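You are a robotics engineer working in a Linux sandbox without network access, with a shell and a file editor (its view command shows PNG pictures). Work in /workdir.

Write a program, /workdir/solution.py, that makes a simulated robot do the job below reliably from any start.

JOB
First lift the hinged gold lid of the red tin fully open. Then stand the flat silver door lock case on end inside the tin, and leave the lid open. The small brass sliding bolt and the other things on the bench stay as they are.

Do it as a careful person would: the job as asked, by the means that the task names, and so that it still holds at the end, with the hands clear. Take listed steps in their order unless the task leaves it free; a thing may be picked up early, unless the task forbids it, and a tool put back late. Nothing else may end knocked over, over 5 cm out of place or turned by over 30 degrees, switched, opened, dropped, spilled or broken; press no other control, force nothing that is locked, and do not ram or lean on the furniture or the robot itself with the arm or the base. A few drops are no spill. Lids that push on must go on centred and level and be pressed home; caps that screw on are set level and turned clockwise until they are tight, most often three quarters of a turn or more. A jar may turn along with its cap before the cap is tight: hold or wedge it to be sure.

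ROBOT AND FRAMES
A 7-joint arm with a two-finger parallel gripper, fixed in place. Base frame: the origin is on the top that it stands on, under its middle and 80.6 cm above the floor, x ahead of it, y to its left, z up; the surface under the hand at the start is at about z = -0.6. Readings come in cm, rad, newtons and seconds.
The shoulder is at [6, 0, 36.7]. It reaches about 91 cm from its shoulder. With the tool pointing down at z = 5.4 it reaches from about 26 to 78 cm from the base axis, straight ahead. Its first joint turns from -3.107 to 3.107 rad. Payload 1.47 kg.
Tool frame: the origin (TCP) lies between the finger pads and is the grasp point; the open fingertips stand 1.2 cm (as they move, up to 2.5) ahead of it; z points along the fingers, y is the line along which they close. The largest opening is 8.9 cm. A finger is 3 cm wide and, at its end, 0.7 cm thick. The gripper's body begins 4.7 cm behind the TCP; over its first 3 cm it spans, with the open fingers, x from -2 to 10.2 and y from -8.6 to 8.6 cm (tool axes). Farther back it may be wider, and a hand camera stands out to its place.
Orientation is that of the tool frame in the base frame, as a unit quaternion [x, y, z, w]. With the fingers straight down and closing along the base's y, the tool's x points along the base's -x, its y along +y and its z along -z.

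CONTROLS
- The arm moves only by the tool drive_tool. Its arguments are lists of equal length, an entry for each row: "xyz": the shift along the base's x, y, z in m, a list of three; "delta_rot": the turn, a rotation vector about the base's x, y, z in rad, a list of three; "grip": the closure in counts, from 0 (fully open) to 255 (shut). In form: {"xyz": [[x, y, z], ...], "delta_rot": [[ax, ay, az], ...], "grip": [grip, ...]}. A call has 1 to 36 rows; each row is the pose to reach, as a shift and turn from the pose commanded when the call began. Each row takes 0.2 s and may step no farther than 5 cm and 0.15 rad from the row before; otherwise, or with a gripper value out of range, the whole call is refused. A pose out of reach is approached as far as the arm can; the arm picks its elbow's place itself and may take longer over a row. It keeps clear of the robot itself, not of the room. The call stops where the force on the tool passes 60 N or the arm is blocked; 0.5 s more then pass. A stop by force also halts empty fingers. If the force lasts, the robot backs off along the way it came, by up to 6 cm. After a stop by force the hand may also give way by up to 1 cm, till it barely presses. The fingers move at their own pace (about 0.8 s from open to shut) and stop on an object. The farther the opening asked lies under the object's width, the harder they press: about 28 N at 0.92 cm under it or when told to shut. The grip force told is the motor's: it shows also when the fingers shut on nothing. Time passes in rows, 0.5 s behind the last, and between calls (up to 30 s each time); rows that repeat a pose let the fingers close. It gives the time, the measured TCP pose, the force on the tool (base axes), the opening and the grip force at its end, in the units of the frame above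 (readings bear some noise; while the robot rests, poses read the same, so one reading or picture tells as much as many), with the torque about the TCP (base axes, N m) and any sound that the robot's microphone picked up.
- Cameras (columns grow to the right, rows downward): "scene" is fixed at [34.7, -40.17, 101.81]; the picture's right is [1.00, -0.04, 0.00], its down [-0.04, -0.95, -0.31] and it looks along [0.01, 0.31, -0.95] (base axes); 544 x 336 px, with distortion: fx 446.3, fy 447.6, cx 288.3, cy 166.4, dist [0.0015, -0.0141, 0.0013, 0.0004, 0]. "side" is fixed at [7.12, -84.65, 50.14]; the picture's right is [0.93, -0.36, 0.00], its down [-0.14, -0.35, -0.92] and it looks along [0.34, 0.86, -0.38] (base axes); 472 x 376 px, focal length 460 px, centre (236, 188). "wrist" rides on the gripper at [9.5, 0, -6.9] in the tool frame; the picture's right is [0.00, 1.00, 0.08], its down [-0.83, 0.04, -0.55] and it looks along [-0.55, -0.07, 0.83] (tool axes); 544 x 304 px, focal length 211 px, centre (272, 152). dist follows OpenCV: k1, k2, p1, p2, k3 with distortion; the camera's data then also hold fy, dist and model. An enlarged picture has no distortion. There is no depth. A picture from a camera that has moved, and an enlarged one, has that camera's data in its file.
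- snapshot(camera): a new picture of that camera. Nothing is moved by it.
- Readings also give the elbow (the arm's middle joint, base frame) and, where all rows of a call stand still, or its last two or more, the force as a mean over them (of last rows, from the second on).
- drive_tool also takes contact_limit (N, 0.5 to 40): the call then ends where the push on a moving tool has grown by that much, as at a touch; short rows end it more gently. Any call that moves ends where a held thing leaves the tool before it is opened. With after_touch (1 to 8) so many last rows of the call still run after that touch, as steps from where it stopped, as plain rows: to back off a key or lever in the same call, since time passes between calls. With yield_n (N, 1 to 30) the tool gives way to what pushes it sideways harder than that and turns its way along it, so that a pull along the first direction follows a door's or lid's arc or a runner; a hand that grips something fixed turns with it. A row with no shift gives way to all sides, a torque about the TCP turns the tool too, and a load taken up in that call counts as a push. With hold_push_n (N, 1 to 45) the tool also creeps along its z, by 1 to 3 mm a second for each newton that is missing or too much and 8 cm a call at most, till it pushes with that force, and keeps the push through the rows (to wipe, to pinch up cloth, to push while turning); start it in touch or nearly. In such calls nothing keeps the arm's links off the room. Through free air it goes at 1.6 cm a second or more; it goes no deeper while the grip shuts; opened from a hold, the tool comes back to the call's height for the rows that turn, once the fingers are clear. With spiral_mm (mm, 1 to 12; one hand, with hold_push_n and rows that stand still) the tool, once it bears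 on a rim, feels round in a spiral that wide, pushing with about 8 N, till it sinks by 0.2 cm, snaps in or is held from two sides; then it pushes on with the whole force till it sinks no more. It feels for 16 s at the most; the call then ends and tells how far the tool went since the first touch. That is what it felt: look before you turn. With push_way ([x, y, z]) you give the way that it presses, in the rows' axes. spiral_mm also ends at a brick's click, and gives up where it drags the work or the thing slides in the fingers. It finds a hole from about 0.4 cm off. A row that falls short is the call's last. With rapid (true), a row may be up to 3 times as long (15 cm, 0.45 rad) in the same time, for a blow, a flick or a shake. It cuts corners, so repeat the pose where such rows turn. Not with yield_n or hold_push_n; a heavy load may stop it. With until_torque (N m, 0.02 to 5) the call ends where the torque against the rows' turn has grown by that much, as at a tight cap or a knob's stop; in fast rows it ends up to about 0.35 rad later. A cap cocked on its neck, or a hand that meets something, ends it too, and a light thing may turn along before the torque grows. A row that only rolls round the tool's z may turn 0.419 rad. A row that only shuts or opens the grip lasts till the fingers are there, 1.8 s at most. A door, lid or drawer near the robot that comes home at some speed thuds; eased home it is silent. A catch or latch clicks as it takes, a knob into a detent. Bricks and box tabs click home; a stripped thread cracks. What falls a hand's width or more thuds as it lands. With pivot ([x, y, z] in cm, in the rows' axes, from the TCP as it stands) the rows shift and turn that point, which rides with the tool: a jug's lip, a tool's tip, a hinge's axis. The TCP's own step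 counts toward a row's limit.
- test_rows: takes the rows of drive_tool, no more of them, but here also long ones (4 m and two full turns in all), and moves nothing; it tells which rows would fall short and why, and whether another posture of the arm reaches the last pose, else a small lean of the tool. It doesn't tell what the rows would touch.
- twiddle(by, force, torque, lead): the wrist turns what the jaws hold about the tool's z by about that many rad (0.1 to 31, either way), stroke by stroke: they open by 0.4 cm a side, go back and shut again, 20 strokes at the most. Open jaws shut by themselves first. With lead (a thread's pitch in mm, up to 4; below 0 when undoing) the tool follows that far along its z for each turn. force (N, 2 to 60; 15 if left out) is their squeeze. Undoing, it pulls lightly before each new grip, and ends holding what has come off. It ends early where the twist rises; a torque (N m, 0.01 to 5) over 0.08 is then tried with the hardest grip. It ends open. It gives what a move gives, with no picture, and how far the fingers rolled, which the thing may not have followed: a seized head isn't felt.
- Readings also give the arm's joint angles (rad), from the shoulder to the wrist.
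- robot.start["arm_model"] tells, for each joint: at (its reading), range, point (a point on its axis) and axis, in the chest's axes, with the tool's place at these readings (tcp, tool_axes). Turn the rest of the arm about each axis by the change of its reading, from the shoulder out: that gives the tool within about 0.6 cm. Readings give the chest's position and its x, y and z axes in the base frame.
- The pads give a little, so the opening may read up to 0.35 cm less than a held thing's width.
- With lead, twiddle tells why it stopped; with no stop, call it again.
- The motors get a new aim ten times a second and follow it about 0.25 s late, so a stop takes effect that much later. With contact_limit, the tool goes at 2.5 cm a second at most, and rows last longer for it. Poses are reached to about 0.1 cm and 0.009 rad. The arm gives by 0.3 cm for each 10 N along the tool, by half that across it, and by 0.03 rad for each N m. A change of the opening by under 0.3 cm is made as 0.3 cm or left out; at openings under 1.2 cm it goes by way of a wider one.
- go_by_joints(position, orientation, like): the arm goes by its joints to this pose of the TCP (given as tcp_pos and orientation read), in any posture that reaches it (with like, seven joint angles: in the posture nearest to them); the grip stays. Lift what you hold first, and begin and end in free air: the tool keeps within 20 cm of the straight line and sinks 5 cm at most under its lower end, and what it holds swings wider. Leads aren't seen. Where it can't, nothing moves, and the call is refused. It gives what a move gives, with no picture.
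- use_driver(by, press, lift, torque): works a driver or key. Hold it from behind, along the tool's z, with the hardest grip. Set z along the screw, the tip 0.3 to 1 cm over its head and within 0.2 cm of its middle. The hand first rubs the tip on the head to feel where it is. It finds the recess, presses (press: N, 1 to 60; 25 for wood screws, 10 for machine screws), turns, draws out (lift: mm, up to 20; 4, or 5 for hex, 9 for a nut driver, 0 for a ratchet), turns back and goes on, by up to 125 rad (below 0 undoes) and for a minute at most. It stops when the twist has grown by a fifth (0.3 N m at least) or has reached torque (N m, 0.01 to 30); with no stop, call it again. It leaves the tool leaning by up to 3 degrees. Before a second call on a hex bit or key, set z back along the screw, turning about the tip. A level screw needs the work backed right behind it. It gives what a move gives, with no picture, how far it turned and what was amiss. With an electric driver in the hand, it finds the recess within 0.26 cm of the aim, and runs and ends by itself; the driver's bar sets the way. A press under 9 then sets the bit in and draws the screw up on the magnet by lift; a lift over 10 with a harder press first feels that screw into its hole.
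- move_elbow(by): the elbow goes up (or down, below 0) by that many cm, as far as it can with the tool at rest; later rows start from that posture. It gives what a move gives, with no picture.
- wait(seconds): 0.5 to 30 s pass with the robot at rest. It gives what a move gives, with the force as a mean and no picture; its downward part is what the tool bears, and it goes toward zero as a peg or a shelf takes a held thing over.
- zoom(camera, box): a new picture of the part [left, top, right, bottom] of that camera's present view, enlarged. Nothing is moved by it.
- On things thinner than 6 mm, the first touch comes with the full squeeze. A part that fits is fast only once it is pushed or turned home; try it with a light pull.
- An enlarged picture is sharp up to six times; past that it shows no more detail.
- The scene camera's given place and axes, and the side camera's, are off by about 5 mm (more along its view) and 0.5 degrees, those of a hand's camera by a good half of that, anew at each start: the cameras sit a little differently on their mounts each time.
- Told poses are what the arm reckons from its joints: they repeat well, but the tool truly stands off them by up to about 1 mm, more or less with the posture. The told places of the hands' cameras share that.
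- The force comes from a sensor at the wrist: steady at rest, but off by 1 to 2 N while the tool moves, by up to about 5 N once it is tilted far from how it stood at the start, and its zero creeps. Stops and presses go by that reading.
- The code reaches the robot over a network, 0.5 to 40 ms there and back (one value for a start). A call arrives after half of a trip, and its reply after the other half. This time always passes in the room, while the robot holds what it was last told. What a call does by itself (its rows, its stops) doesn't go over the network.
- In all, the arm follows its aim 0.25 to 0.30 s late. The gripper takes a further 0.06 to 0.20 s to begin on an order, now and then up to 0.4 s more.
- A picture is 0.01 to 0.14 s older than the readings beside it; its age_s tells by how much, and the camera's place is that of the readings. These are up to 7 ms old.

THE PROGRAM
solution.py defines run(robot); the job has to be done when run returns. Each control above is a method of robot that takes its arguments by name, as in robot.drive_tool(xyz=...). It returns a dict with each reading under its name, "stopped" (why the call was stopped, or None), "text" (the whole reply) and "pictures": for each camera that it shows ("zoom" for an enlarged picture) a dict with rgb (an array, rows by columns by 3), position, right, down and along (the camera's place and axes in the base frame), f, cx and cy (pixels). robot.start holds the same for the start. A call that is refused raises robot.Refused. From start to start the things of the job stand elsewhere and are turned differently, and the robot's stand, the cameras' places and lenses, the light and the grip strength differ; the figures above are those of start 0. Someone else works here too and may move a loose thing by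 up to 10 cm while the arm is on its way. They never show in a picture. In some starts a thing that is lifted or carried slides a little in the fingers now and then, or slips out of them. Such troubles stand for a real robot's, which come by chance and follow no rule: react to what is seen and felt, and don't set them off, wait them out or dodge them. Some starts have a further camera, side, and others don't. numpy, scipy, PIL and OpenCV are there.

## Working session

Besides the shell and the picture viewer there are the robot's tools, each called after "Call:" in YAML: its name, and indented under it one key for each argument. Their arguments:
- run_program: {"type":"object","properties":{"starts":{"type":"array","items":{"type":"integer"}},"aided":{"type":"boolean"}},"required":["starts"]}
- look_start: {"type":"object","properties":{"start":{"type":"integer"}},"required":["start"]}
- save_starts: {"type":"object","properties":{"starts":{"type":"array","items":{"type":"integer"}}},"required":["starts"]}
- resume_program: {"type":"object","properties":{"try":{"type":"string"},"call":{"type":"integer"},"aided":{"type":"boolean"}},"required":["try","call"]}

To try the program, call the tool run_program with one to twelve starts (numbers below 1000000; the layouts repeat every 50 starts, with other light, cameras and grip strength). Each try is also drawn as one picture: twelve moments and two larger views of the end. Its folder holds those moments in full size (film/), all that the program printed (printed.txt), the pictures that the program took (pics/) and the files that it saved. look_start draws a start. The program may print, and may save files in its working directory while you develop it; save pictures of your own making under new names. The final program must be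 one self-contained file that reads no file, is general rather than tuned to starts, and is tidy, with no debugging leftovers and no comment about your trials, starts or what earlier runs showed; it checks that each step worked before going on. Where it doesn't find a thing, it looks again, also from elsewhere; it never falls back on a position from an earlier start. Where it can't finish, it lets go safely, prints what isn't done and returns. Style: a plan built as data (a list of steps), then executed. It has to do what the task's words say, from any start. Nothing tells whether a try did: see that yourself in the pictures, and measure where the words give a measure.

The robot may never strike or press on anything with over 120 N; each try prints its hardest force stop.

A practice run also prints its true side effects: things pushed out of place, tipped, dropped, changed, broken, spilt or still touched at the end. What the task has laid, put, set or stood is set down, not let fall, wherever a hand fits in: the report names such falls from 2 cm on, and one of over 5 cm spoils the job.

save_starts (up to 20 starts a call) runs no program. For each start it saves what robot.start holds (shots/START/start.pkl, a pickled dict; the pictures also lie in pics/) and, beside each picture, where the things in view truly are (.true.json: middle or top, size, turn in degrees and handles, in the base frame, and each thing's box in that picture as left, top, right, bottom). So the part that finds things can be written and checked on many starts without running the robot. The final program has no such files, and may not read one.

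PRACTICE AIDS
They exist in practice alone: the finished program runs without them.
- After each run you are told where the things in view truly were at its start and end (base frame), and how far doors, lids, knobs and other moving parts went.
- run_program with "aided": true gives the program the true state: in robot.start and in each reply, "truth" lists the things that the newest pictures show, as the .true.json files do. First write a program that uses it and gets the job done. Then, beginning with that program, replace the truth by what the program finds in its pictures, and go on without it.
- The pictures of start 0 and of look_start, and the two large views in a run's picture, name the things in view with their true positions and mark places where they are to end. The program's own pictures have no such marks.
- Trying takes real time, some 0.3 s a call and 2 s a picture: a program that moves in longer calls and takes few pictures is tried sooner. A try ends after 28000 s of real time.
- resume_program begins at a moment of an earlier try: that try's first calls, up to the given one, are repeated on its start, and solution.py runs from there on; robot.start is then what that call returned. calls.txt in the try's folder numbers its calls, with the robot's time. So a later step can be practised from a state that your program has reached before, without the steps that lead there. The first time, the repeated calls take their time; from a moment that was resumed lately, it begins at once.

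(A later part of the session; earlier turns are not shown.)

```bash
cd /workdir && cat mk.sh && wc -l src/*.py && cat src/a_geometry.py src/b_arm.py
```

```text
#!/bin/sh
# mk.sh [final]
if [ "$1" = final ]; then cat src/[a-g]_*.py > solution.py; else cat src/[a-g]_*.py truth.py dev_log.py > solution.py; fi
python -c "import solution"
  119 src/a_geometry.py
  302 src/b_arm.py
  171 src/c_view.py
  163 src/d_things.py
  147 src/e_find.py
  238 src/f_plans.py
  429 src/g_job.py
 1569 total
"""Open the hinged lid of the red tin, then stand the lock case on end inside it.

Lengths are in cm and angles in rad. A pose is a 4 x 4 matrix in the base frame.
The things are found by fitting edge models to pictures of the wrist camera, and
every grasp is chosen among many by reach and by clearance.
"""
from collections import Counter, deque, namedtuple
from contextlib import suppress
from functools import partial
from itertools import islice, product, takewhile

import cv2
import numpy as np
from scipy import ndimage
from scipy.optimize import least_squares
from scipy.spatial.transform import Rotation

X, Y, Z = np.eye(3)
DEG = np.pi / 180
RANDOM = np.random.default_rng(0)


class Trouble(Exception):
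    """A step did not have the result that it should have."""


# ---------------------------------------------------------------- geometry

def unit(v):
    v = np.asarray(v, float)
    return v / np.maximum(np.linalg.norm(v, axis=-1, keepdims=True), 1e-9)


def wrap(angle):
    return (angle + np.pi) % (2 * np.pi) - np.pi


def shift(*xyz):
    pose = np.eye(4)
    pose[:3, 3] = xyz
    return pose


def turn(axis, angle=1.0):
    pose = np.eye(4)
    pose[:3, :3] = cv2.Rodrigues(np.asarray(axis, float) * angle)[0]
    return pose


def inverse(pose):
    return np.linalg.inv(pose)


def apply(pose, points):
    """Points of a pose's own frame, in the outer frame. Several poses may be stacked."""
    points = np.asarray(points, float)
    origin = pose[..., :3, 3]
    return points @ np.swapaxes(pose[..., :3, :3], -1, -2) + (origin if points.ndim == 1 else origin[..., None, :])


def difference(a, b):
    """The shift and the rotation vector that lead from pose a to pose b."""
    rotation = b[..., :3, :3] @ np.swapaxes(a[..., :3, :3], -1, -2)
    return b[..., :3, 3] - a[..., :3, 3], Rotation.from_matrix(rotation).as_rotvec()


def separation(a, b):
    return np.linalg.norm(b[:3, 3] - a[:3, 3])


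def track_length(points):
    return np.linalg.norm(np.diff(points, axis=-2), axis=-1).sum(-1)


def between(poses, step, swing):
    """Poses along straight lines through the given ones, without the first."""
    path = []
    for a, b in zip(poses, poses[1:]):
        way, rotation = difference(a, b)
        count = int(max(np.linalg.norm(way) / step, np.linalg.norm(rotation) / swing)) + 1
        for part in np.arange(1, count + 1) / count:
            pose = turn(rotation, part) @ a
            pose[:3, 3] = a[:3, 3] + part * way
            path.append(pose)
    return path


class Block:
    """A box between two corners, which are given in the frame of a pose."""

    def __init__(self, pose, low, high):
        low, high = np.asarray(low, float), np.asarray(high, float)
        self.pose = pose @ shift(*(low + high) / 2)
        self.half = np.abs(high - low) / 2

    def local(self, points):
        return (points - self.pose[:3, 3]) @ self.pose[:3, :3]

    def corners(self):
        return apply(self.pose, np.array(list(product((-1, 1), repeat=3))) * self.half)

    def distance(self, points):
        over = np.abs(self.local(points)) - self.half
        return np.linalg.norm(np.maximum(over, 0), axis=-1) + np.minimum(over.max(-1), 0)

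    def hides(self, points, eye, grow=-0.04):
        """Which of the points this block hides from the eye."""
        start = self.local(points)
        way = self.local(eye) - start
        way[np.abs(way) < 1e-9] = 1e-9
        a, b = (-self.half - grow - start) / way, (self.half + grow - start) / way
        return np.maximum(np.minimum(a, b).max(-1), 0) < np.minimum(np.maximum(a, b).min(-1), 1)


def level(height):
    """Everything below a height."""
    return Block(np.eye(4), (-200, -200, -100), (200, 200, height))


# ---------------------------------------------------------------- the arm

OPEN_GAP = 8.87
STAND = [Block(np.eye(4), (-13, -13.5, 0), (15, 22, 10)), Block(np.eye(4), (-14, 12, 0), (-5, 22, 150))]
COLUMN = Block(np.eye(4), (-1, -7, 0), (13, 7, 43))


def jaw_counts(gap):
    return int(round(255 * np.clip(1 - gap / OPEN_GAP, 0, 1)))


def jaw_link_angle(gap):
    return np.arccos((gap / 2 - 0.9) / 5.5)


def fingertip(gap):
    """How far the fingertips stand ahead of the TCP at this opening."""
    return 5.5 * np.sin(jaw_link_angle(gap)) - 3.0


def hand_balls(gap, camera):
    """The hand as balls (x, y, z, radius) in the tool frame."""
    tip, pad = fingertip(gap), gap / 2
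    swing = jaw_link_angle(gap) - 0.43
    joint = np.array([pad + 1.1, tip - 4.6])
    knuckle = np.array([3.5 + 4.85 * np.cos(swing), -9.1 + 4.85 * np.sin(swing)])
    side = [(x, pad + 0.38, z, 0.4) for x in (-1.17, 1.17) for z in tip - np.linspace(0.33, 3.4, 7)]
    side += [(x, pad + 0.38, tip - 0.36, 0.4) for x in (-0.6, 0, 0.6)]
    side += [(x, pad + 0.9, z, 0.5) for x in (-0.4, 0.4) for z in tip - np.linspace(1.25, 3.7, 4)]
    side += [(x, *joint, 0.75) for x in (-0.75, 0, 0.75)]
    side += [(0, *point, 0.8) for point in np.linspace(joint, knuckle, 5)[1:]]
    side += [(0, *(knuckle + part * ((3.5, -9.1) - knuckle)), 0.8) for part in (0.2, 0.4)]
    side += [(0, 3.0, -6.6, 2.5), (0, 1.0, -6.6, 2.5), (0, 2.3, -9.5, 3.0), (0, 1.5, -12.5, 3.5),
             (0, 0.6, -15, 4.0), (0, 3.8, -17.5, 1.4), (-4.6, 0.6, -8.8, 1.5), (-4.6, 0.6, -10.9, 1.5)]
    side = np.array(side)
    housing = apply(camera, (0, 0, -1.2))
    middle = [(0, 0, z, 4.3) for z in (-18, -21, -24)]
    middle += [(*housing, 2.1), (6.3, 0, -9.7, 1.2), (4.3, 0, -11, 1.2)]
    return np.vstack([side, side * (1, -1, 1, 1), middle])


def swing_balls(load):
    """Wherever a held lock may get to if it swings in the fingers, as balls in the tool frame."""
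    spokes = product(np.arange(-60, 61, 15) * DEG, np.multiply((4.5, 8, 11.5), load.scale), (-load.width / 2, load.width / 2))
    return np.array([(reach * np.sin(angle) - 0.8, y, reach * np.cos(angle) + 1.4, 1.0) for angle, reach, y in spokes])


def clearance(centres, radii, blocks):
    """The least distance between balls and blocks, for each set of balls."""
    return np.min([(block.distance(centres) - radii).min(-1) for block in blocks], axis=0)


def hand_clearance(poses, balls, blocks):
    return clearance(apply(np.asarray(poses), balls[:, :3]), balls[:, 3], blocks)


class Chain:
    """The arm's kinematics. Every method takes many postures at once."""

    def __init__(self, start):
        model = start["arm_model"]
        chest, axes = np.array(start["chest position"]), np.array(start["chest axes"])
        self.zero = np.array(model["at"])
        self.low, self.high = np.array(model["range"]).T
        self.high[5] = min(self.high[5], 2.4)  # beyond this the hand folds onto the forearm
        self.points = chest + np.array(model["point"]) @ axes
        self.axes = unit(np.array(model["axis"]) @ axes)
        self.tool = shift(*(chest + np.array(model["tcp"]) @ axes))
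        self.tool[:3, :3] = Rotation.from_matrix((np.array(model["tool_axes"]) @ axes).T).as_matrix()

    def bearing(self, point):
        way = np.asarray(point)[..., :2] - self.points[0, :2]
        return np.arctan2(way[..., 1], way[..., 0])

    def forward(self, joints):
        """The tool's pose, and a point and the axis of each joint."""
        rotation, origin = np.tile(np.eye(3), (len(joints), 1, 1)), np.zeros((len(joints), 3))
        points, axes = [], []
        for point, axis, angle in zip(self.points, self.axes, (joints - self.zero).T[..., None, None]):
            points.append(rotation @ point + origin)
            axes.append(rotation @ axis)
            skew = np.cross(np.eye(3), axis)
            rotation = rotation @ (np.eye(3) + np.sin(angle) * skew + (1 - np.cos(angle)) * skew @ skew)
            origin = points[-1] - rotation @ point
        motion = np.tile(np.eye(4), (len(joints), 1, 1))
        motion[:, :3, :3], motion[:, :3, 3] = rotation, origin
        return motion @ self.tool, np.stack(points, 1), np.stack(axes, 1)

    def linearised(self, joints):
        """The tool's pose and its Jacobian, in which 30 cm count like one rad."""
        pose, points, axes = self.forward(joints)
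        moves = np.cross(axes, pose[:, None, :3, 3] - points) / 30
        return pose, np.concatenate([moves, axes], -1).transpose(0, 2, 1)

    def solve(self, goals, joints, rounds, stiff_elbow=False):
        """Postures near the given ones for the goals, and which of them are usable."""
        freedom = np.array([1, 1, 0.15 if stiff_elbow else 1, 1, 1, 1, 1])
        for _ in range(rounds):
            pose, jacobian = self.linearised(joints)
            way, rotation = difference(pose, goals)
            error = np.hstack([way / 30, rotation])
            back = (jacobian * freedom ** 2).transpose(0, 2, 1)
            step = (back @ np.linalg.solve(jacobian @ back + 0.002 * np.eye(6), error[..., None]))[..., 0]
            joints = joints + step / np.maximum(np.abs(step).max(1, keepdims=True) / 0.4, 1)
        return joints, np.linalg.norm(error, axis=1) < 0.004

    def slack(self, joints):
        return np.minimum(joints - self.low, self.high - joints).min(-1)

    def is_comfortable(self, joints, margin):
        """Whether the joints are off their ends by the margin, with the elbow up and not folded tight."""
        return (self.slack(joints) > margin) & (np.abs(joints[..., 2]) < 1.5 - 3 * margin) & (joints[..., 3] < 2.85 - 1.5 * margin)

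    def strain(self, joints):
        """A cost that grows near the joints' ends and near singular postures."""
        agility = np.linalg.svd(self.linearised(joints)[1], compute_uv=False)[:, -1]
        return (0.15 / np.maximum(self.slack(joints), 0.01)) ** 2 + (0.15 / np.maximum(agility, 0.01)) ** 2

    def postures(self, goals):
        """All kinds of posture with the elbow up that reach the goals: (goal's index, joints)."""
        goals = np.asarray(goals)
        kinds = np.array([(0, 0.3, swivel, 1.4, twist, bend, 0) for swivel in (0, -0.7, 0.7)
                          for twist, bend in ((0, 1.2), (1.6, 1.2), (-1.6, 1.2), (3.1, 1.0), (0, -0.8))])
        index = np.repeat(np.arange(len(goals)), len(kinds))
        seeds = np.tile(kinds, (len(goals), 1))
        seeds[:, 0] = self.bearing(apply(goals, (0, 0, -20)))[index]
        reached = self.forward(seeds)[0]
        across = np.einsum("nij,ni->nj", reached[:, :3, :3], goals[index, :3, 0])
        seeds[:, 6] = np.arctan2(across[:, 1], across[:, 0])
        joints, good = self.solve(goals[index], seeds, 25, stiff_elbow=True)
        joints = wrap(joints)
        good &= self.is_comfortable(joints, 0.1)
        keys = np.column_stack([index, np.round(joints / 0.3)])[good]
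        first = np.unique(keys, axis=0, return_index=True)[1]
        return index[good][first], joints[good][first]

    def follow(self, joints, paths):
        """Follow one path of poses from each posture: the postures, and the worst strain so far."""
        postures, strains = [], []
        for goals in np.swapaxes(paths, 0, 1):
            joints, good = self.solve(goals, joints, 5)
            postures.append(joints)
            strains.append(np.where(good & (self.slack(joints) > 0.05), self.strain(joints), np.inf))
        return np.stack(postures, 1), np.maximum.accumulate(np.stack(strains, 1), 1)

    def link_balls(self, joints):
        """The elbow, forearm and wrist as balls: their centres and radii."""
        _, points, axes = self.forward(joints)
        wrist, forearm, hinge = points[:, 5], axes[:, 4], axes[:, 5]
        centres = [points[:, 3], wrist + 4.5 * hinge, wrist - 4.5 * hinge]
        centres += [wrist - back * forearm for back in (7, 14, 21, 28)]
        return np.stack(centres, 1), np.array([7.5, 5.2, 5.2, 7, 5.5, 5.5, 6])


class Arm:
    """Moves the robot and keeps its latest readings. Its load is the held lock, posed in the tool frame."""

    def __init__(self, robot):
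        self.robot = robot
        self.chain = Chain(robot.start)
        self.asked_gap = OPEN_GAP
        self.load = None
        self.read(robot.start)
        self.camera = inverse(self.pose) @ camera_pose(robot.start["pictures"]["wrist"])

    def read(self, reply):
        self.pose = shift(*reply["tcp_pos"])
        self.pose[:3, :3] = Rotation.from_quat(reply["orientation"]).as_matrix()
        self.joints = np.array(reply["joint angles"])
        self.gap = reply["finger_gap"]
        self.force = np.array(reply.get("mean force", reply["contact_force"]))
        self.torque = np.array(reply["ft_torque"])
        return reply["stopped"]

    def wait(self, seconds=0.5):
        self.read(self.robot.wait(seconds=seconds))

    def rows(self, poses):
        ways, rotations = difference(self.pose, np.array(poses))
        return dict(xyz=(ways / 100).tolist(), delta_rot=rotations.tolist(),
                    grip=[jaw_counts(self.asked_gap)] * len(poses))

    def glide(self, poses, step=2.0, swing=0.08, **options):
        """Move along straight lines through the poses. Tells whether it ended early."""
        path = between([self.pose, *poses], step, swing)
        for first in range(0, len(path), 36):
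            part = path[first:first + 36]
            if self.read(self.robot.drive_tool(**self.rows(part), **options)) or separation(self.pose, part[-1]) > 2:
                return True
        return False

    def feel(self, goal, step=0.3, limit=4):
        """Creep towards the goal till a touch stops the hand twice at one place. Gives the distance left."""
        left = np.inf
        for _ in range(5):
            stopped = self.glide([goal], step, 0.03, contact_limit=limit)
            before, left = left, separation(self.pose, goal)
            if not stopped or before - left < 0.2:
                break
        return left

    def probe(self):
        """Press lightly on what the hand touches. Gives the torque that this causes."""
        before = self.torque
        self.glide([shift(0, 0, -0.2) @ self.pose] * 2)
        return self.torque - before

    def can_glide(self, poses):
        return "row" not in str(self.robot.test_rows(**self.rows(poses)).get("would fall short"))

    def jaws(self, gap):
        self.asked_gap = gap
        self.read(self.robot.drive_tool(**self.rows([self.pose] * 2)))

    def balls(self, gap=None):
        """The hand as balls in the tool frame: as it is now, with what it holds, or else empty at this opening."""
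        balls = hand_balls(self.gap if gap is None else gap, self.camera)
        return np.vstack([balls, swing_balls(self.load)]) if self.load and gap is None else balls

    def rooms(self, joints, blocks, balls):
        """The clearance of the hand's balls and the links, from each block and from the robot's own parts, in each posture."""
        hand = apply(self.chain.forward(joints)[0], balls[:, :3])
        centres, radii = self.chain.link_balls(joints)
        centres, radii = np.concatenate([centres, hand], 1), np.append(radii, balls[:, 3])
        rooms = [clearance(centres, radii, [block]) for block in blocks + STAND]
        return np.array([*rooms, clearance(centres[:, 1:], radii[1:], [COLUMN])])

    def room(self, joints, blocks, balls):
        return self.rooms(joints.reshape(-1, 7), blocks, balls).min(0).reshape(joints.shape[:-1])

    def detours(self, goal):
        """Random ways of four legs to the goal posture, the best first.

        A load keeps near the straight line, and so over the bench, under fingers that point downwards.
        """
        direct = np.linspace(self.joints, goal, 5)
        line = self.chain.forward(direct)[0]
        line[:, :3, 3] = np.linspace(line[0, :3, 3], line[-1, :3, 3], 5)
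        to_line = self.chain.solve(line, direct, 8, stiff_elbow=True)[0] - direct
        bows = np.sin(np.pi * np.outer(np.linspace(0, 1, 5), (1, 2, 3))) * (1, 0.5, 0.3)
        sizes = np.linspace(0, (0.35, 0.6, 0.15, 0.6, 0.5, 0.6, 0.4), 4000)[:, None]
        ways = direct + RANDOM.random((len(sizes), 1, 1)) ** 0.5 * to_line + bows @ RANDOM.normal(0, sizes, (len(sizes), 3, 7))
        poses = self.chain.forward(ways.reshape(-1, 7))[0].reshape(-1, 5, 4, 4)
        costs = track_length(ways) + track_length(poses[..., :3, 3]) / 20
        good = self.chain.is_comfortable(ways[:, 1:-1], 0.02).all(1)
        if self.load:
            across = unit(np.cross(line[-1, :3, 3] - line[0, :3, 3], Z))
            costs += np.abs((poses - line)[..., :3, 3] @ across).sum(1) / 10
            good &= poses[..., 2, 2].max(1) < max(*line[[0, -1], 2, 2], -0.7) + 0.2
        return ways[good][np.argsort(costs[good])]

    def route(self, goal, blocks, climb):
        """Postures that lead clear of the blocks to the goal. From tight ends the clearance has to climb by so many cm a rad."""
        balls, parts = self.balls(), RANDOM.permutation(np.arange(1, 40) / 40)
        ends = self.rooms(np.array([self.joints, goal]), blocks, balls)
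        ends -= np.clip(ends / 3, 0.15, 0.5)
        climb *= np.abs(goal - self.joints).max()
        for ways in np.array_split(self.detours(goal), (1, 20, 100, 400, 1200)):
            for part in takewhile(lambda _: len(ways), parts):
                leg, rest = int(4 * part), 4 * part % 1
                needed = np.minimum((ends + (climb * part, climb * (1 - part))).min(1, keepdims=True), 2.5)
                ways = ways[np.all(self.rooms((1 - rest) * ways[:, leg] + rest * ways[:, leg + 1], blocks, balls) > needed, 0)]
            if len(ways):
                return list(ways[0, 1:])
        return []

    def go_to(self, joints):
        pose = self.chain.forward(joints[None])[0][0]
        orientation = Rotation.from_matrix(pose[:3, :3]).as_quat()
        if self.read(self.robot.go_by_joints(position=pose[:3, 3].tolist(), orientation=orientation.tolist(), like=joints.tolist())):
            raise Trouble("the arm was stopped on its way")

    def travel(self, goal, blocks):
        """Go by the joints to the goal posture, if there is a way."""
        for climb in (4, 2, 0):
            with suppress(self.robot.Refused):
                if route := self.route(goal, blocks, climb):
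                    for joints in route:
                        self.go_to(joints)
                    return True
        return False

    def aim(self, target, sights, blocks, rolls=range(0, 360, 45)):
        """Point the wrist camera at the target, past the load. Sights are (azimuth, dip, distance), the best first."""
        goals, costs = [], []
        for (rank, (azimuth, dip, distance)), roll, aside in product(enumerate(sights), rolls, (-0.6, 0.6) if self.load else (0,)):
            eye = shift(*target) @ turn(Z, azimuth) @ turn(Y, np.pi / 2 + dip) @ shift(0, 0, -distance)
            goals.append(eye @ turn(Z, (90 + roll) * DEG) @ turn(X, -0.15) @ turn(Y, aside) @ inverse(self.camera))
            costs.append(3.0 * rank)
        index, joints = self.chain.postures(goals)
        if len(index):
            cost = np.array(costs)[index] + self.chain.strain(joints) + np.abs(joints[:, 2])
            cost += 0.6 * np.linalg.norm(joints - self.joints, axis=1)
            cost[self.room(joints, blocks, self.balls(None if self.load else OPEN_GAP)) < 2] = np.inf
            for best in np.argsort(cost)[:6]:
                if np.isfinite(cost[best]) and self.travel(joints[best], blocks):
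                    if not self.load and self.asked_gap < OPEN_GAP:
                        self.jaws(OPEN_GAP)
                    return True
        return False
```

```bash
cd /workdir && cat src/c_view.py src/d_things.py
```

```text
# ---------------------------------------------------------------- pictures

DIRECTIONS = 12
RED, NOT_RED, BLUE = range(DIRECTIONS, DIRECTIONS + 3)


def camera_pose(picture):
    pose = shift(*picture["position"])
    axes = np.array([picture["right"], picture["down"], picture["along"]]).T
    pose[:3, :3] = Rotation.from_matrix(axes).as_matrix()
    return pose


def distance_to(mask):
    return np.minimum(cv2.distanceTransform((~mask).astype(np.uint8), cv2.DIST_L2, 5), 200)


def edge_maps(light):
    """For each direction, how far each pixel lies from an edge that runs that way."""
    shade = light.mean(-1, keepdims=True)
    layers = np.dstack([shade, cv2.GaussianBlur(light - shade, (0, 0), 0.6) * 1.5])
    dx, dy = (cv2.Scharr(layers, cv2.CV_32F, *order, scale=1 / 32) for order in ((1, 0), (0, 1)))
    square = ((dx + 1j * dy) ** 2).sum(-1)
    strength, across = np.sqrt(np.abs(square)) / cv2.GaussianBlur(shade, (0, 0), 4), np.angle(square) / 2
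    faint = 1e4 * max(0.02, 3.5 * np.percentile(strength, 25))
    slopes = [(1e4 * strength * part(across)).astype(np.int16) for part in (np.cos, np.sin)]
    edges = cv2.Canny(*slopes, faint, 1.7 * faint, L2gradient=True) > 0
    directions = np.arange(DIRECTIONS, dtype=np.float32) * np.pi / DIRECTIONS
    return [distance_to(edges & (np.abs(np.cos(across - direction)) < 0.26)) for direction in directions]


def shared_lengths(start, end):
    """The lengths of pieces between complex pixels. Pieces that fall on one another share their length."""
    lengths = np.abs(end - start) + 1e-3
    heading, middle = (end - start) / lengths, (end + start) / 2
    offset = (middle[:, None] - middle) * heading.conj()
    overlap = np.maximum(1 - np.abs(offset.real) / lengths, 0) * np.maximum(1 - np.abs(offset.imag) / 3, 0)
    return lengths / np.maximum((overlap * (np.abs((heading[:, None] * heading.conj()).imag) < 0.3)).sum(1), 1)


class View:
    """A picture with its camera's pose, and the blocks that are known to stand in its way."""

    def __init__(self, rgb, pose, focal, centre, screens=()):
        self.rgb, self.pose, self.focal, self.centre = rgb, pose, focal, np.array(centre)
        self.eye, self.size, self.screens = pose[:3, 3], np.array(rgb.shape[1::-1]), list(screens)
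        light = cv2.GaussianBlur(rgb.astype(np.float32), (0, 0), 0.7) + 15
        red, green, blue = np.moveaxis(np.log(cv2.GaussianBlur(light, (0, 0), 1)), -1, 0)
        self.redness = red - green - 0.25 * (green - blue)
        self.redness -= np.clip(np.percentile(self.redness, 75) + 0.06, 0.3, 0.45)
        self.blueness = blue - red - 0.42
        colours = (self.redness > 0, self.redness < 0, self.blueness > 0)
        self.maps = np.array(edge_maps(light) + [distance_to(mask) for mask in colours])

    def project(self, points):
        local = (points - self.eye) @ self.pose[:3, :3]
        return self.centre + self.focal * local[..., :2] / np.maximum(local[..., 2:], 0.1)

    def density(self, point):
        """Pixels to the cm at a point."""
        return self.focal / max((point - self.eye) @ self.pose[:3, 2], 5)

    def rays(self, pixels):
        return unit(np.insert((pixels - self.centre) / self.focal, 2, 1, axis=-1)) @ self.pose[:3, :3].T

    def ground(self, pixels, height):
        """Where the rays through the pixels come down to a height."""
        rays = self.rays(pixels)
        return self.eye + rays * (height - self.eye[2]) / np.minimum(rays[:, 2:], -1e-3)

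    def colours(self, points):
        """A picture of a grid of points."""
        pixels = self.project(points).astype(np.float32) - 0.5
        return cv2.remap(self.rgb, pixels, None, cv2.INTER_CUBIC, borderMode=cv2.BORDER_REPLICATE)

    def shows(self, points, blocks=()):
        pixels = self.project(points)
        seen = np.all((pixels > 2) & (pixels < self.size - 2), -1)
        for block in (*self.screens, *blocks):
            seen[seen] = ~block.hides(points[seen], self.eye)
        return seen

    def agreement(self, thing, tolerance=1.5):
        """By how much the picture bears out the thing's marks better than chance would, and the marks' whole weight."""
        marks = Marks(self, thing)
        aside = marks.pixels + np.array(ring(0, 0, 0, 7 * marks.grain, 8))[1:, None, :2]
        chance = np.where(marks.layers < DIRECTIONS, np.median(marks.match(aside, tolerance), 0), 0.5)
        gain = marks.match(marks.pixels, tolerance) - np.maximum(chance, 0.25)
        return np.array([gain @ marks.weights, marks.weights.sum()])


class Marks:
    """The pieces of edge and the coloured spots of a thing that a view should show. An edge weighs its length."""

    def __init__(self, view, thing):
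        edges, spots, colours = thing.marks(view.eye)
        points = np.vstack([edges.mean(1), spots])
        self.view, self.seen = view, view.shows(points, thing.screens())
        self.pixels = view.project(points[self.seen])
        start, end = (view.project(edges[self.seen[:len(edges)]]) @ (1, 1j)).astype(np.complex64).T
        colours = colours[self.seen[len(edges):]]
        density = view.density(np.average(points, 0, self.seen + 1e-6))
        self.layers = np.append(np.round(np.angle(end - start) * DIRECTIONS / np.pi).astype(int) % DIRECTIONS, colours)
        self.weights = np.append(shared_lengths(start, end) / density, np.full(len(colours), 0.3))
        self.grain = max(density / 9, 1)

    def motion(self, thing):
        """How far the pixels move when the thing is this one instead."""
        edges, spots, _ = thing.marks(self.view.eye)
        return (self.view.project(np.vstack([edges.mean(1), spots])[self.seen]) - self.pixels).ravel()

    def match(self, pixels, tolerance):
        """How well the picture bears out the marks if they lie at these pixels, from 0 to 1."""
        column, row = np.moveaxis(np.clip(pixels.astype(np.int32), 0, self.view.size - 1), -1, 0)
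        return 1 / (1 + (self.view.maps[self.layers, row, column] / np.float32(tolerance * self.grain)) ** 2)


class Fit:
    """Seeks the state at which a thing agrees best with some views, by a shrinking cloud of guesses."""

    def __init__(self, build, state, spread, views, prior=None):
        self.build, self.state, self.views = build, np.array(state, float), views
        self.spread, self.cloud = spread, np.diag(np.square(spread))
        self.prior = prior or (self.state, 2 * np.array(spread))
        self.thing = build(self.state)

    def doubt(self, states):
        return np.square((states - self.prior[0]) / self.prior[1]).sum(-1)

    def refine(self, rounds):
        for _ in range(rounds):
            nudged = [self.build(state) for state in self.state + 1e-6 * np.eye(len(self.state))]
            shown = [Marks(view, self.thing) for view in self.views]
            slopes = [np.array([marks.motion(thing) for thing in nudged]) / 1e-6 for marks in shown]
            middle = np.zeros(len(self.state))
            for _ in range(3):
                steps = RANDOM.multivariate_normal(middle, self.cloud, 160, method="cholesky")
                scores = -self.doubt(self.state + steps)
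                for marks, slope in zip(shown, slopes):
                    blur = np.sqrt(np.sum(slope * (self.cloud @ slope)) / (slope.shape[1] + 1)) / marks.grain
                    pixels = marks.pixels + (steps @ slope).reshape(len(steps), -1, 2)
                    scores += marks.match(pixels, max(1.2, 0.6 * blur)) @ marks.weights
                best = steps[np.argsort(-scores)[:20]] - middle
                self.cloud = 0.2 * self.cloud + 0.8 * best.T @ best / len(best)
                middle = middle + best.mean(0)
            self.state = self.state + middle
            self.thing = self.build(self.state)
        return self

    def score(self, tolerance=1.5):
        return sum(view.agreement(self.thing, tolerance)[0] for view in self.views) - self.doubt(self.state)

    def share(self):
        """The agreement for each cm of edge. It is about a half for the right thing and under a quarter by chance."""
        gain, weight = np.sum([view.agreement(self.thing) for view in self.views], 0)
        return gain / max(weight, 20)


def best_fit(fits, restarts=1):
    """Refines the fits side by side and drops the worse ones on the way. Then it starts anew all round the best."""
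    fits = list(fits)
    for tolerance in (3, 2, 1.5):
        fits.sort(key=lambda fit: -fit.refine(2).score(tolerance))
        fits = fits[:max(len(fits) // 3, 3)]
    best = max(fits, key=lambda fit: fit.refine(3).score())
    if not restarts:
        return best
    nearby = [Fit(best.build, RANDOM.normal(best.state, best.spread), best.spread, best.views, best.prior) for _ in range(12)]
    return max(best, best_fit(nearby, restarts - 1), key=Fit.score)


# ---------------------------------------------------------------- the things

NO_SPOTS = np.zeros((0, 3)), np.zeros(0, int)


def pieces(*lines, length=0.6):
    """Lines through corners, cut into short pieces: an array of (start, end)."""
    cuts = [np.linspace(a, b, int(np.linalg.norm(np.subtract(b, a)) / length) + 2)
            for line in lines for a, b in zip(line, line[1:])]
    return np.concatenate([np.stack([cut[:-1], cut[1:]], 1) for cut in cuts])


def box_lines(low, high):
    corners = list(product(*zip(low, high)))
    return [(corners[a], corners[a | bit]) for a in range(8) for bit in (1, 2, 4) if not a & bit]


def ring(x, y, z, radius, sides, start=0.0):
    angles = start + np.linspace(0, 2 * np.pi, sides + 1)
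    return [(x + radius * np.cos(angle), y + radius * np.sin(angle), z) for angle in angles]


def all_round(points):
    return np.vstack([apply(turn(Z, side * np.pi / 2), points) for side in range(4)])


class Fingers:
    """The fingers, by whose edges the wrist camera's true place is found."""
    EDGES = pieces([(1.3, 0, -0.14), (-1.47, 0, -0.14), (-1.47, 0, -3.5)],
                   [(1.53, 0.2, -0.23), (1.53, 0.65, -0.23), (1.53, 0.7, -1.3)], length=0.2)

    def __init__(self, pose, gap):
        self.pose, self.gap = pose, gap

    def marks(self, eye):
        edges = self.EDGES + (0, self.gap / 2, fingertip(self.gap))
        return apply(self.pose, np.vstack([edges, edges * (1, -1, 1)])), *NO_SPOTS

    def screens(self):
        return []

    def blocks(self):
        tip, pad = fingertip(self.gap), self.gap / 2
        parts = [[(-1.7, pad - 0.1, tip - 4), (1.7, pad + 1.1, tip + 0.15)], [(-1.6, pad, -12), (1.8, pad + 5, tip - 3.5)]]
        return [Block(self.pose, *np.multiply(part, (1, side, 1))) for part in parts for side in (1, -1)]


class Tin:
    """State: x, y, bench height, the yaw of the front, scale, the lid's angle."""
    HALF, HEIGHT, WALL = 4.5, 11.5, 0.3
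    HINGE = np.array([-4.7, 0, 11.7])
    LID = np.array([(0.2, -4.5, 0), (9.2, 4.5, 0.6)])
    TAB = np.array([(9.2, -1.5, 0.15), (10.4, 1.5, 0.5)])
    FULLY_OPEN = 105 * DEG

    CORNERS = all_round([(4.45, -3.95, 0), (4.45, 3.95, 0), (4.3, 4.3, 0)])
    UPRIGHT = pieces([(0, 0, 0.3), (0, 0, HEIGHT - 0.3)])
    FOOT_AND_RIM = all_round(pieces(*[[(4.35, -3.8, z), (4.35, 3.8, z)] for z in (0, HEIGHT)]))
    LABEL = pieces([(4.45, -3.5, 5.7), (4.45, 3.5, 5.7), (4.45, 3.5, 8.05), (4.45, -3.5, 8.05), (4.45, -3.5, 5.7)])
    LID_EDGES = pieces(*box_lines(*LID), *box_lines(*TAB))
    BODY_SPOTS = all_round(list(product([HALF], (-3.3, -1.1, 1.1, 3.3), (0.8, 2.8, 5, 8.8, 10.6))))
    LID_SPOTS = np.array(list(product((1, 3.5, 6, 8.4), (-3.7, -1.2, 1.2, 3.7), (0, 0.6))))

    def __init__(self, state):
        self.state = np.array(state, float)
        self.scale, self.angle = self.state[4:6]
        self.pose = shift(*self.state[:3]) @ turn(Z, self.state[3])

    def lid_pose(self, angle):
        return self.pose @ shift(*self.HINGE * self.scale) @ turn(Y, -angle)

    def body(self):
        return Block(self.pose, *np.array([(-self.HALF, -self.HALF, 0), (self.HALF, self.HALF, self.HEIGHT)]) * self.scale)

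    def walls(self):
        wall = np.array([(self.HALF - self.WALL, -self.HALF, 0), (self.HALF, self.HALF, self.HEIGHT)]) * self.scale
        return [Block(self.pose @ turn(Z, side * np.pi / 2), *wall) for side in range(4)]

    def lid(self):
        return [Block(self.lid_pose(self.angle), *part * self.scale) for part in (self.LID, self.TAB)]

    def blocks(self):
        return [self.body(), *self.lid()]

    def sweep(self):
        """The space that it may take up, however the lid stands."""
        return Block(self.pose, *np.array([(-7.8, -self.HALF, 0), (5.7, self.HALF, 22.1)]) * self.scale)

    def screens(self):
        cross = np.array([(-4.3, -3.85, -0.5), (4.3, 3.85, self.HEIGHT)]) * self.scale
        return [Block(self.pose @ turn(Z, yaw), *cross) for yaw in (0, np.pi / 2)] + self.lid()

    def marks(self, eye):
        eye = apply(inverse(self.pose), eye) / self.scale
        sideways = unit((self.CORNERS - eye)[:, :2]) @ (-eye[1], eye[0])
        outline = [self.UPRIGHT + self.CORNERS[pick(sideways)] for pick in (np.argmin, np.argmax)]
        lid_pose = self.lid_pose(self.angle)
        edges = apply(self.pose, np.vstack([self.FOOT_AND_RIM, self.LABEL, *outline]) * self.scale), apply(lid_pose, self.LID_EDGES * self.scale)
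        spots = apply(self.pose, self.BODY_SPOTS * self.scale), apply(lid_pose, self.LID_SPOTS * self.scale)
        return np.vstack(edges), np.vstack(spots), np.repeat([RED, NOT_RED], [len(part) for part in spots])


class Lock:
    """Its x runs along it to the latch's end, its y to the faceplate, its z out of the keyhole."""
    BODY = np.array([(-5.45, -2.6, 0), (5.45, 2.37, 1.45)])
    PLATE = np.array([(-7.5, 2.37, 0), (7.5, 2.62, 2.2)])
    LATCH = np.array([(1.55, 2.62, 0.5), (3.65, 3.84, 1.3)])
    RESTS = [np.eye(4), shift(0, 0, 1.82) @ turn(X, 8.6 * DEG) @ turn(Y, np.pi)]

    KEYHOLE = pieces(ring(-1.72, -0.7, 0, 0.5, 6), [(-2.1, -0.55, 0), (-3.3, -0.55, 0), (-3.3, -0.85, 0), (-2.1, -0.85, 0)])
    HUB = pieces(ring(2.5, -0.7, 0, 0.56, 4, np.pi / 4), ring(2.5, -0.7, 0, 1.06, 16))
    CASE = pieces(*[(a, b) for a, b in box_lines(*BODY) if a[1] < 0], *box_lines(*PLATE), *box_lines(*LATCH), length=0.8)
    EDGES = np.vstack([CASE, KEYHOLE, HUB, KEYHOLE + BODY[1] * Z, HUB + BODY[1] * Z])

    def __init__(self, pose, scale):
        self.pose, self.scale = pose, scale
        self.width = (self.PLATE[1, 1] - self.BODY[0, 1]) * scale

    def middle(self):
        return apply(self.pose, self.BODY.mean(0) * self.scale)

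    def underside(self):
        """The frame of the face on which it lies, with z upwards."""
        if self.pose[2, 2] > 0:
            return self.pose
        return self.pose @ shift(0, 0, self.BODY[1, 2] * self.scale) @ turn(Y, np.pi)

    def near_end(self):
        """A spot on its upper face, at the end that lies towards the robot."""
        frame = self.underside()
        return apply(frame, self.scale * np.array([-4 * np.sign(frame[:3, 0] @ frame[:3, 3]), -0.8, self.BODY[1, 2]]))

    def outline(self):
        """Points along its edges, in its own frame."""
        lines = [np.linspace((low[0], y, z), (high[0], y, z), int(high[0] - low[0]) + 1)
                 for low, high in (self.BODY, self.PLATE, self.LATCH)
                 for y in (low[1], high[1]) for z in (low[2], high[2])]
        return np.vstack(lines) * self.scale

    def screens(self):
        return [Block(self.pose, *part * self.scale) for part in (self.BODY, self.PLATE, self.LATCH)]

    def marks(self, eye):
        return apply(self.pose, self.EDGES * self.scale), *NO_SPOTS


class Carton:
    """The blue box, which may stand in the hand's way. State: x, y, bench height, yaw, length, width, height."""
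    EDGES = pieces(*box_lines((-0.5, -0.5, 0), (0.5, 0.5, 1)), length=0.07)
    SPOTS = all_round([*product([0.5], (-0.45, -0.15, 0.15, 0.45), (0.1, 0.9)),
                       (0.45, 0.45, 1), (0.45, 0.35, 1), (0.35, 0.45, 1)])

    def __init__(self, state):
        self.pose, self.size = shift(*state[:3]) @ turn(Z, state[3]), np.array(state[4:])

    def screens(self):
        return [Block(self.pose, self.size * (-0.5, -0.5, 0), self.size * (0.5, 0.5, 1))]

    def marks(self, eye):
        return (apply(self.pose, self.EDGES * self.size), apply(self.pose, self.SPOTS * self.size),
                np.full(len(self.SPOTS), BLUE))
```

```bash
cd /workdir && cat src/e_find.py
```

```text
# ---------------------------------------------------------------- finding things in pictures

REACH = 105     # nothing is sought farther from the base than this


def peaks(image, apart, count):
    """The pixels of an image's highest peaks, the highest first."""
    rows, columns = np.nonzero(image == ndimage.maximum_filter(image, apart))
    order = np.argsort(-image[rows, columns])[:count]
    return np.column_stack([columns, rows])[order]


def fit_fingers(views, gap):
    """The views' poses are given in the tool frame. State: how far the fingers seem to stand from their place."""
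    return best_fit(Fit(lambda state: Fingers(shift(*state), gap), guess, (0.15, 0.15, 0.15), views, (0, 0.5))
                    for guess in product((-0.25, 0.25), repeat=3))


def fit_tilt(views, tools):
    """The turn in the tool frame that brings two views into line which were taken from one place, rolled differently."""
    first, second = views

    def afar(pixels):
        return first.eye + 80 * first.rays(pixels + 0.5)

    grid = np.dstack(np.meshgrid(*map(np.arange, first.size)))
    greys = [cv2.cvtColor(rgb, cv2.COLOR_RGB2GRAY) for rgb in (first.rgb, second.colours(afar(grid)))]
    shared = first.shows(afar(grid)) & second.shows(afar(grid))
    corners = cv2.goodFeaturesToTrack(greys[0], 150, 0.003, 6, mask=cv2.erode(shared.astype(np.uint8), np.ones((15, 15))))
    details = [cv2.addWeighted(grey, 2, cv2.GaussianBlur(grey, (0, 0), 8), -2, 128) for grey in greys]
    matches = cv2.calcOpticalFlowPyrLK(*details, corners, None, maxLevel=2)[0]

    def misses(tilt):
        a, b = (apply(tool @ turn(tilt) @ inverse(tool), afar(pixels.reshape(-1, 2))) for tool, pixels in zip(tools, (corners, matches)))
        return first.project(a) - first.project(b)

    tilt = least_squares(lambda tilt: np.append(misses(tilt), 300 * tilt), np.zeros(3), loss="soft_l1", f_scale=0.5).x
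    if np.median(np.linalg.norm(misses(tilt), axis=1)) > 1:
        raise Trouble("its pictures do not match")
    return turn(tilt)


def fit_tin(views, place, bench, known=None):
    """The best fit of the tin near a place, whichever way it is turned and however far it is open."""
    scale, sure = (known.scale, (0.15, 0.008)) if known else (1, (1, 0.08))
    guesses = [(*place[:2], bench, yaw * DEG, scale, angle * DEG) for yaw in range(0, 360, 30) for angle in (10, 55, 100)]
    return best_fit(Fit(Tin, guess, (2, 2, sure[0] / 2, 0.25, sure[1] / 2, 0.2), views) for guess in guesses)


def spot_tins(view, bench):
    """What might be the tin among the red patches of a view, the likeliest first."""
    redness = cv2.GaussianBlur(np.clip(view.redness, -0.05, 0.3), (0, 0), 5)
    pixels = peaks(redness, 41, 8)
    places = view.ground(pixels[redness[pixels[:, 1], pixels[:, 0]] > -0.02], bench + Tin.HEIGHT / 2)
    fits = [fit_tin([view], place, bench) for place in places[np.linalg.norm(places, axis=1) < REACH][:5]]
    return [fit.thing for fit in sorted(fits, key=Fit.score, reverse=True) if fit.score() > 25]


def lying_lock(state, rest):
    """State: x, y, bench height, yaw, scale."""
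    return Lock(shift(*state[:3]) @ turn(Z, state[3]) @ rest, state[4])


def moved_lock(state, lock, pivot):
    """State: a shift, and a turn about the pivot."""
    return Lock(pivot @ shift(*state[:3]) @ turn(state[3:]) @ inverse(pivot) @ lock.pose, lock.scale)


def from_above(view, height, density=5):
    """The view as its camera would show it if it pointed straight down, with so many pixels to the cm."""
    grid = np.array(list(product(np.linspace(0, 1, 12), repeat=2))) * view.size
    shown = view.ground(grid, height)
    drop = view.eye[2] - height
    shown = shown[(np.linalg.norm(shown, axis=1) < REACH) & (np.linalg.norm(shown - view.eye, axis=1) < 2 * drop)]
    if len(shown) < 10:
        return None
    pose, focal = shift(*view.eye) @ turn(X, np.pi), density * drop
    shown = density * apply(inverse(pose), shown)[:, :2]
    pixels = np.stack(np.meshgrid(*[np.arange(low, high) + 0.5 for low, high in zip(shown.min(0), shown.max(0))]), -1)
    return View(view.colours(apply(pose, np.insert(pixels / density, 2, drop, axis=-1))), pose, focal, -shown.min(0))


def spot_locks(view, bench):
    """Fits of what might be the lying lock in a view, the likeliest first."""
    plan = from_above(view, bench + 1.5)
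    if plan is None:
        return []
    closeness = 1 / (1 + (plan.maps[:DIRECTIONS] / 2) ** 2)
    closeness -= 0.7 * cv2.blur(closeness.mean(0), (15, 15))
    margin, (width, height) = 70, plan.size
    closeness = np.pad(closeness, ((0, 0), (margin, margin), (margin, margin)))
    middle = plan.ground(plan.size[None] / 2, bench + 1.5)[0]
    guesses = []
    for rest, yaw in product(Lock.RESTS, np.arange(0, 360, 6) * DEG):
        marks = Marks(plan, lying_lock((*middle[:2], bench, yaw, 1), rest))
        corners = np.round(marks.pixels - plan.size / 2).astype(int) + margin
        total = sum(np.float32(weight) * closeness[layer, top:top + height, left:left + width]
                    for (left, top), layer, weight in zip(corners, marks.layers, marks.weights))
        for pixel in peaks(total, 25, 2):
            place = plan.ground(pixel[None] + 0.5, bench + 1.5)[0]
            guesses.append((total[pixel[1], pixel[0]], (*place[:2], bench, yaw, 1), rest))
    guesses.sort(key=lambda guess: -guess[0])
    fits = [Fit(partial(lying_lock, rest=rest), state, (0.4, 0.4, 0.1, 0.06, 0.04), [view]).refine(4)
            for _, state, rest in guesses[:32]]
    return sorted(fits, key=Fit.score, reverse=True)


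def find_carton(views, lock, bench):
    """The blue box beside the lock, as a list of one block or none."""
    places = apply(lock.pose, ring(0, 0, 0, 15, 8)[1:])
    guesses = [(*place[:2], bench, yaw * DEG, 16.3, 12.8, 8.9) for place in places for yaw in range(0, 180, 45)]
    fit = best_fit(Fit(Carton, guess, (4, 4, 0.1, 0.3, 0.7, 0.6, 0.4), views) for guess in guesses)
    if fit.share() < 0.25:
        return []
    half = fit.thing.size / 2 + 0.2
    return [Block(fit.thing.pose, half * (-1, -1, 0), half * (1, 1, 2))]


def fit_standing(views, tin, end):
    """The best fit of the lock standing in the tin with this end up."""
    upright = turn(Y, -end * np.pi / 2) @ shift(*Lock.BODY[1] * (-end, 0, -0.5) * tin.scale)
    mouth = tin.pose @ shift(0, 0, 12.7 * tin.scale)
    prior = np.zeros(6), np.array([3, 3, 0.7, 0.4, 0.4, 1])
    builds = [partial(moved_lock, lock=Lock(mouth @ turn(Z, yaw * DEG) @ upright, tin.scale), pivot=mouth) for yaw in range(0, 360, 20)]
    return best_fit((Fit(build, (x, y, 0, -y / 10, x / 10, 0), (0.7, 0.7, 0.4, 0.08, 0.08, 0.15), views, prior)
                     for build in builds for x, y in product((-1.8, 0, 1.8), repeat=2)), restarts=2)


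def fit_propped(views, lock):
    """The best fit near a lying lock's pose if it may rest on other things."""
    build = partial(moved_lock, lock=lock, pivot=lock.underside())
    prior = np.zeros(6), np.array([3, 3, 1.5, 0.3, 0.3, 0.5])
    return best_fit(Fit(build, (0, 0, abs(roll) + 5 * abs(pitch), roll, pitch, 0), (0.5, 0.5, 0.5, 0.08, 0.06, 0.06), views, prior)
                    for roll in (-0.3, 0, 0.3) for pitch in (-0.25, -0.1, 0, 0.1, 0.25))


def fit_held(view, tool, load):
    """The best fit of the held lock, however it has slid or swung in the fingers."""
    pads = tool @ shift(-0.8, 0, fingertip(load.width) - 0.8)
    build = partial(moved_lock, lock=Lock(tool @ load.pose, load.scale), pivot=pads)
    prior = np.zeros(6), np.array([1.5, 0.2, 1.5, 0.05, 3, 0.05])
    slides = (0, 0), (-0.6, 0.6), (0.7, 0.7), (1.2, 1.4), (-0.8, -0.4)
    fits = [best_fit(Fit(build, (x, 0, z, 0, droop * DEG, 0), (0.4, 0.1, 0.4, 0.015, 0.08, 0.015), [view], prior)
                     for droop in range(first, first + 60, 10) for x, z in slides) for first in (-20, -80, -140)]
    return max(fits, key=lambda fit: fit.score() * abs(fit.share()))
```

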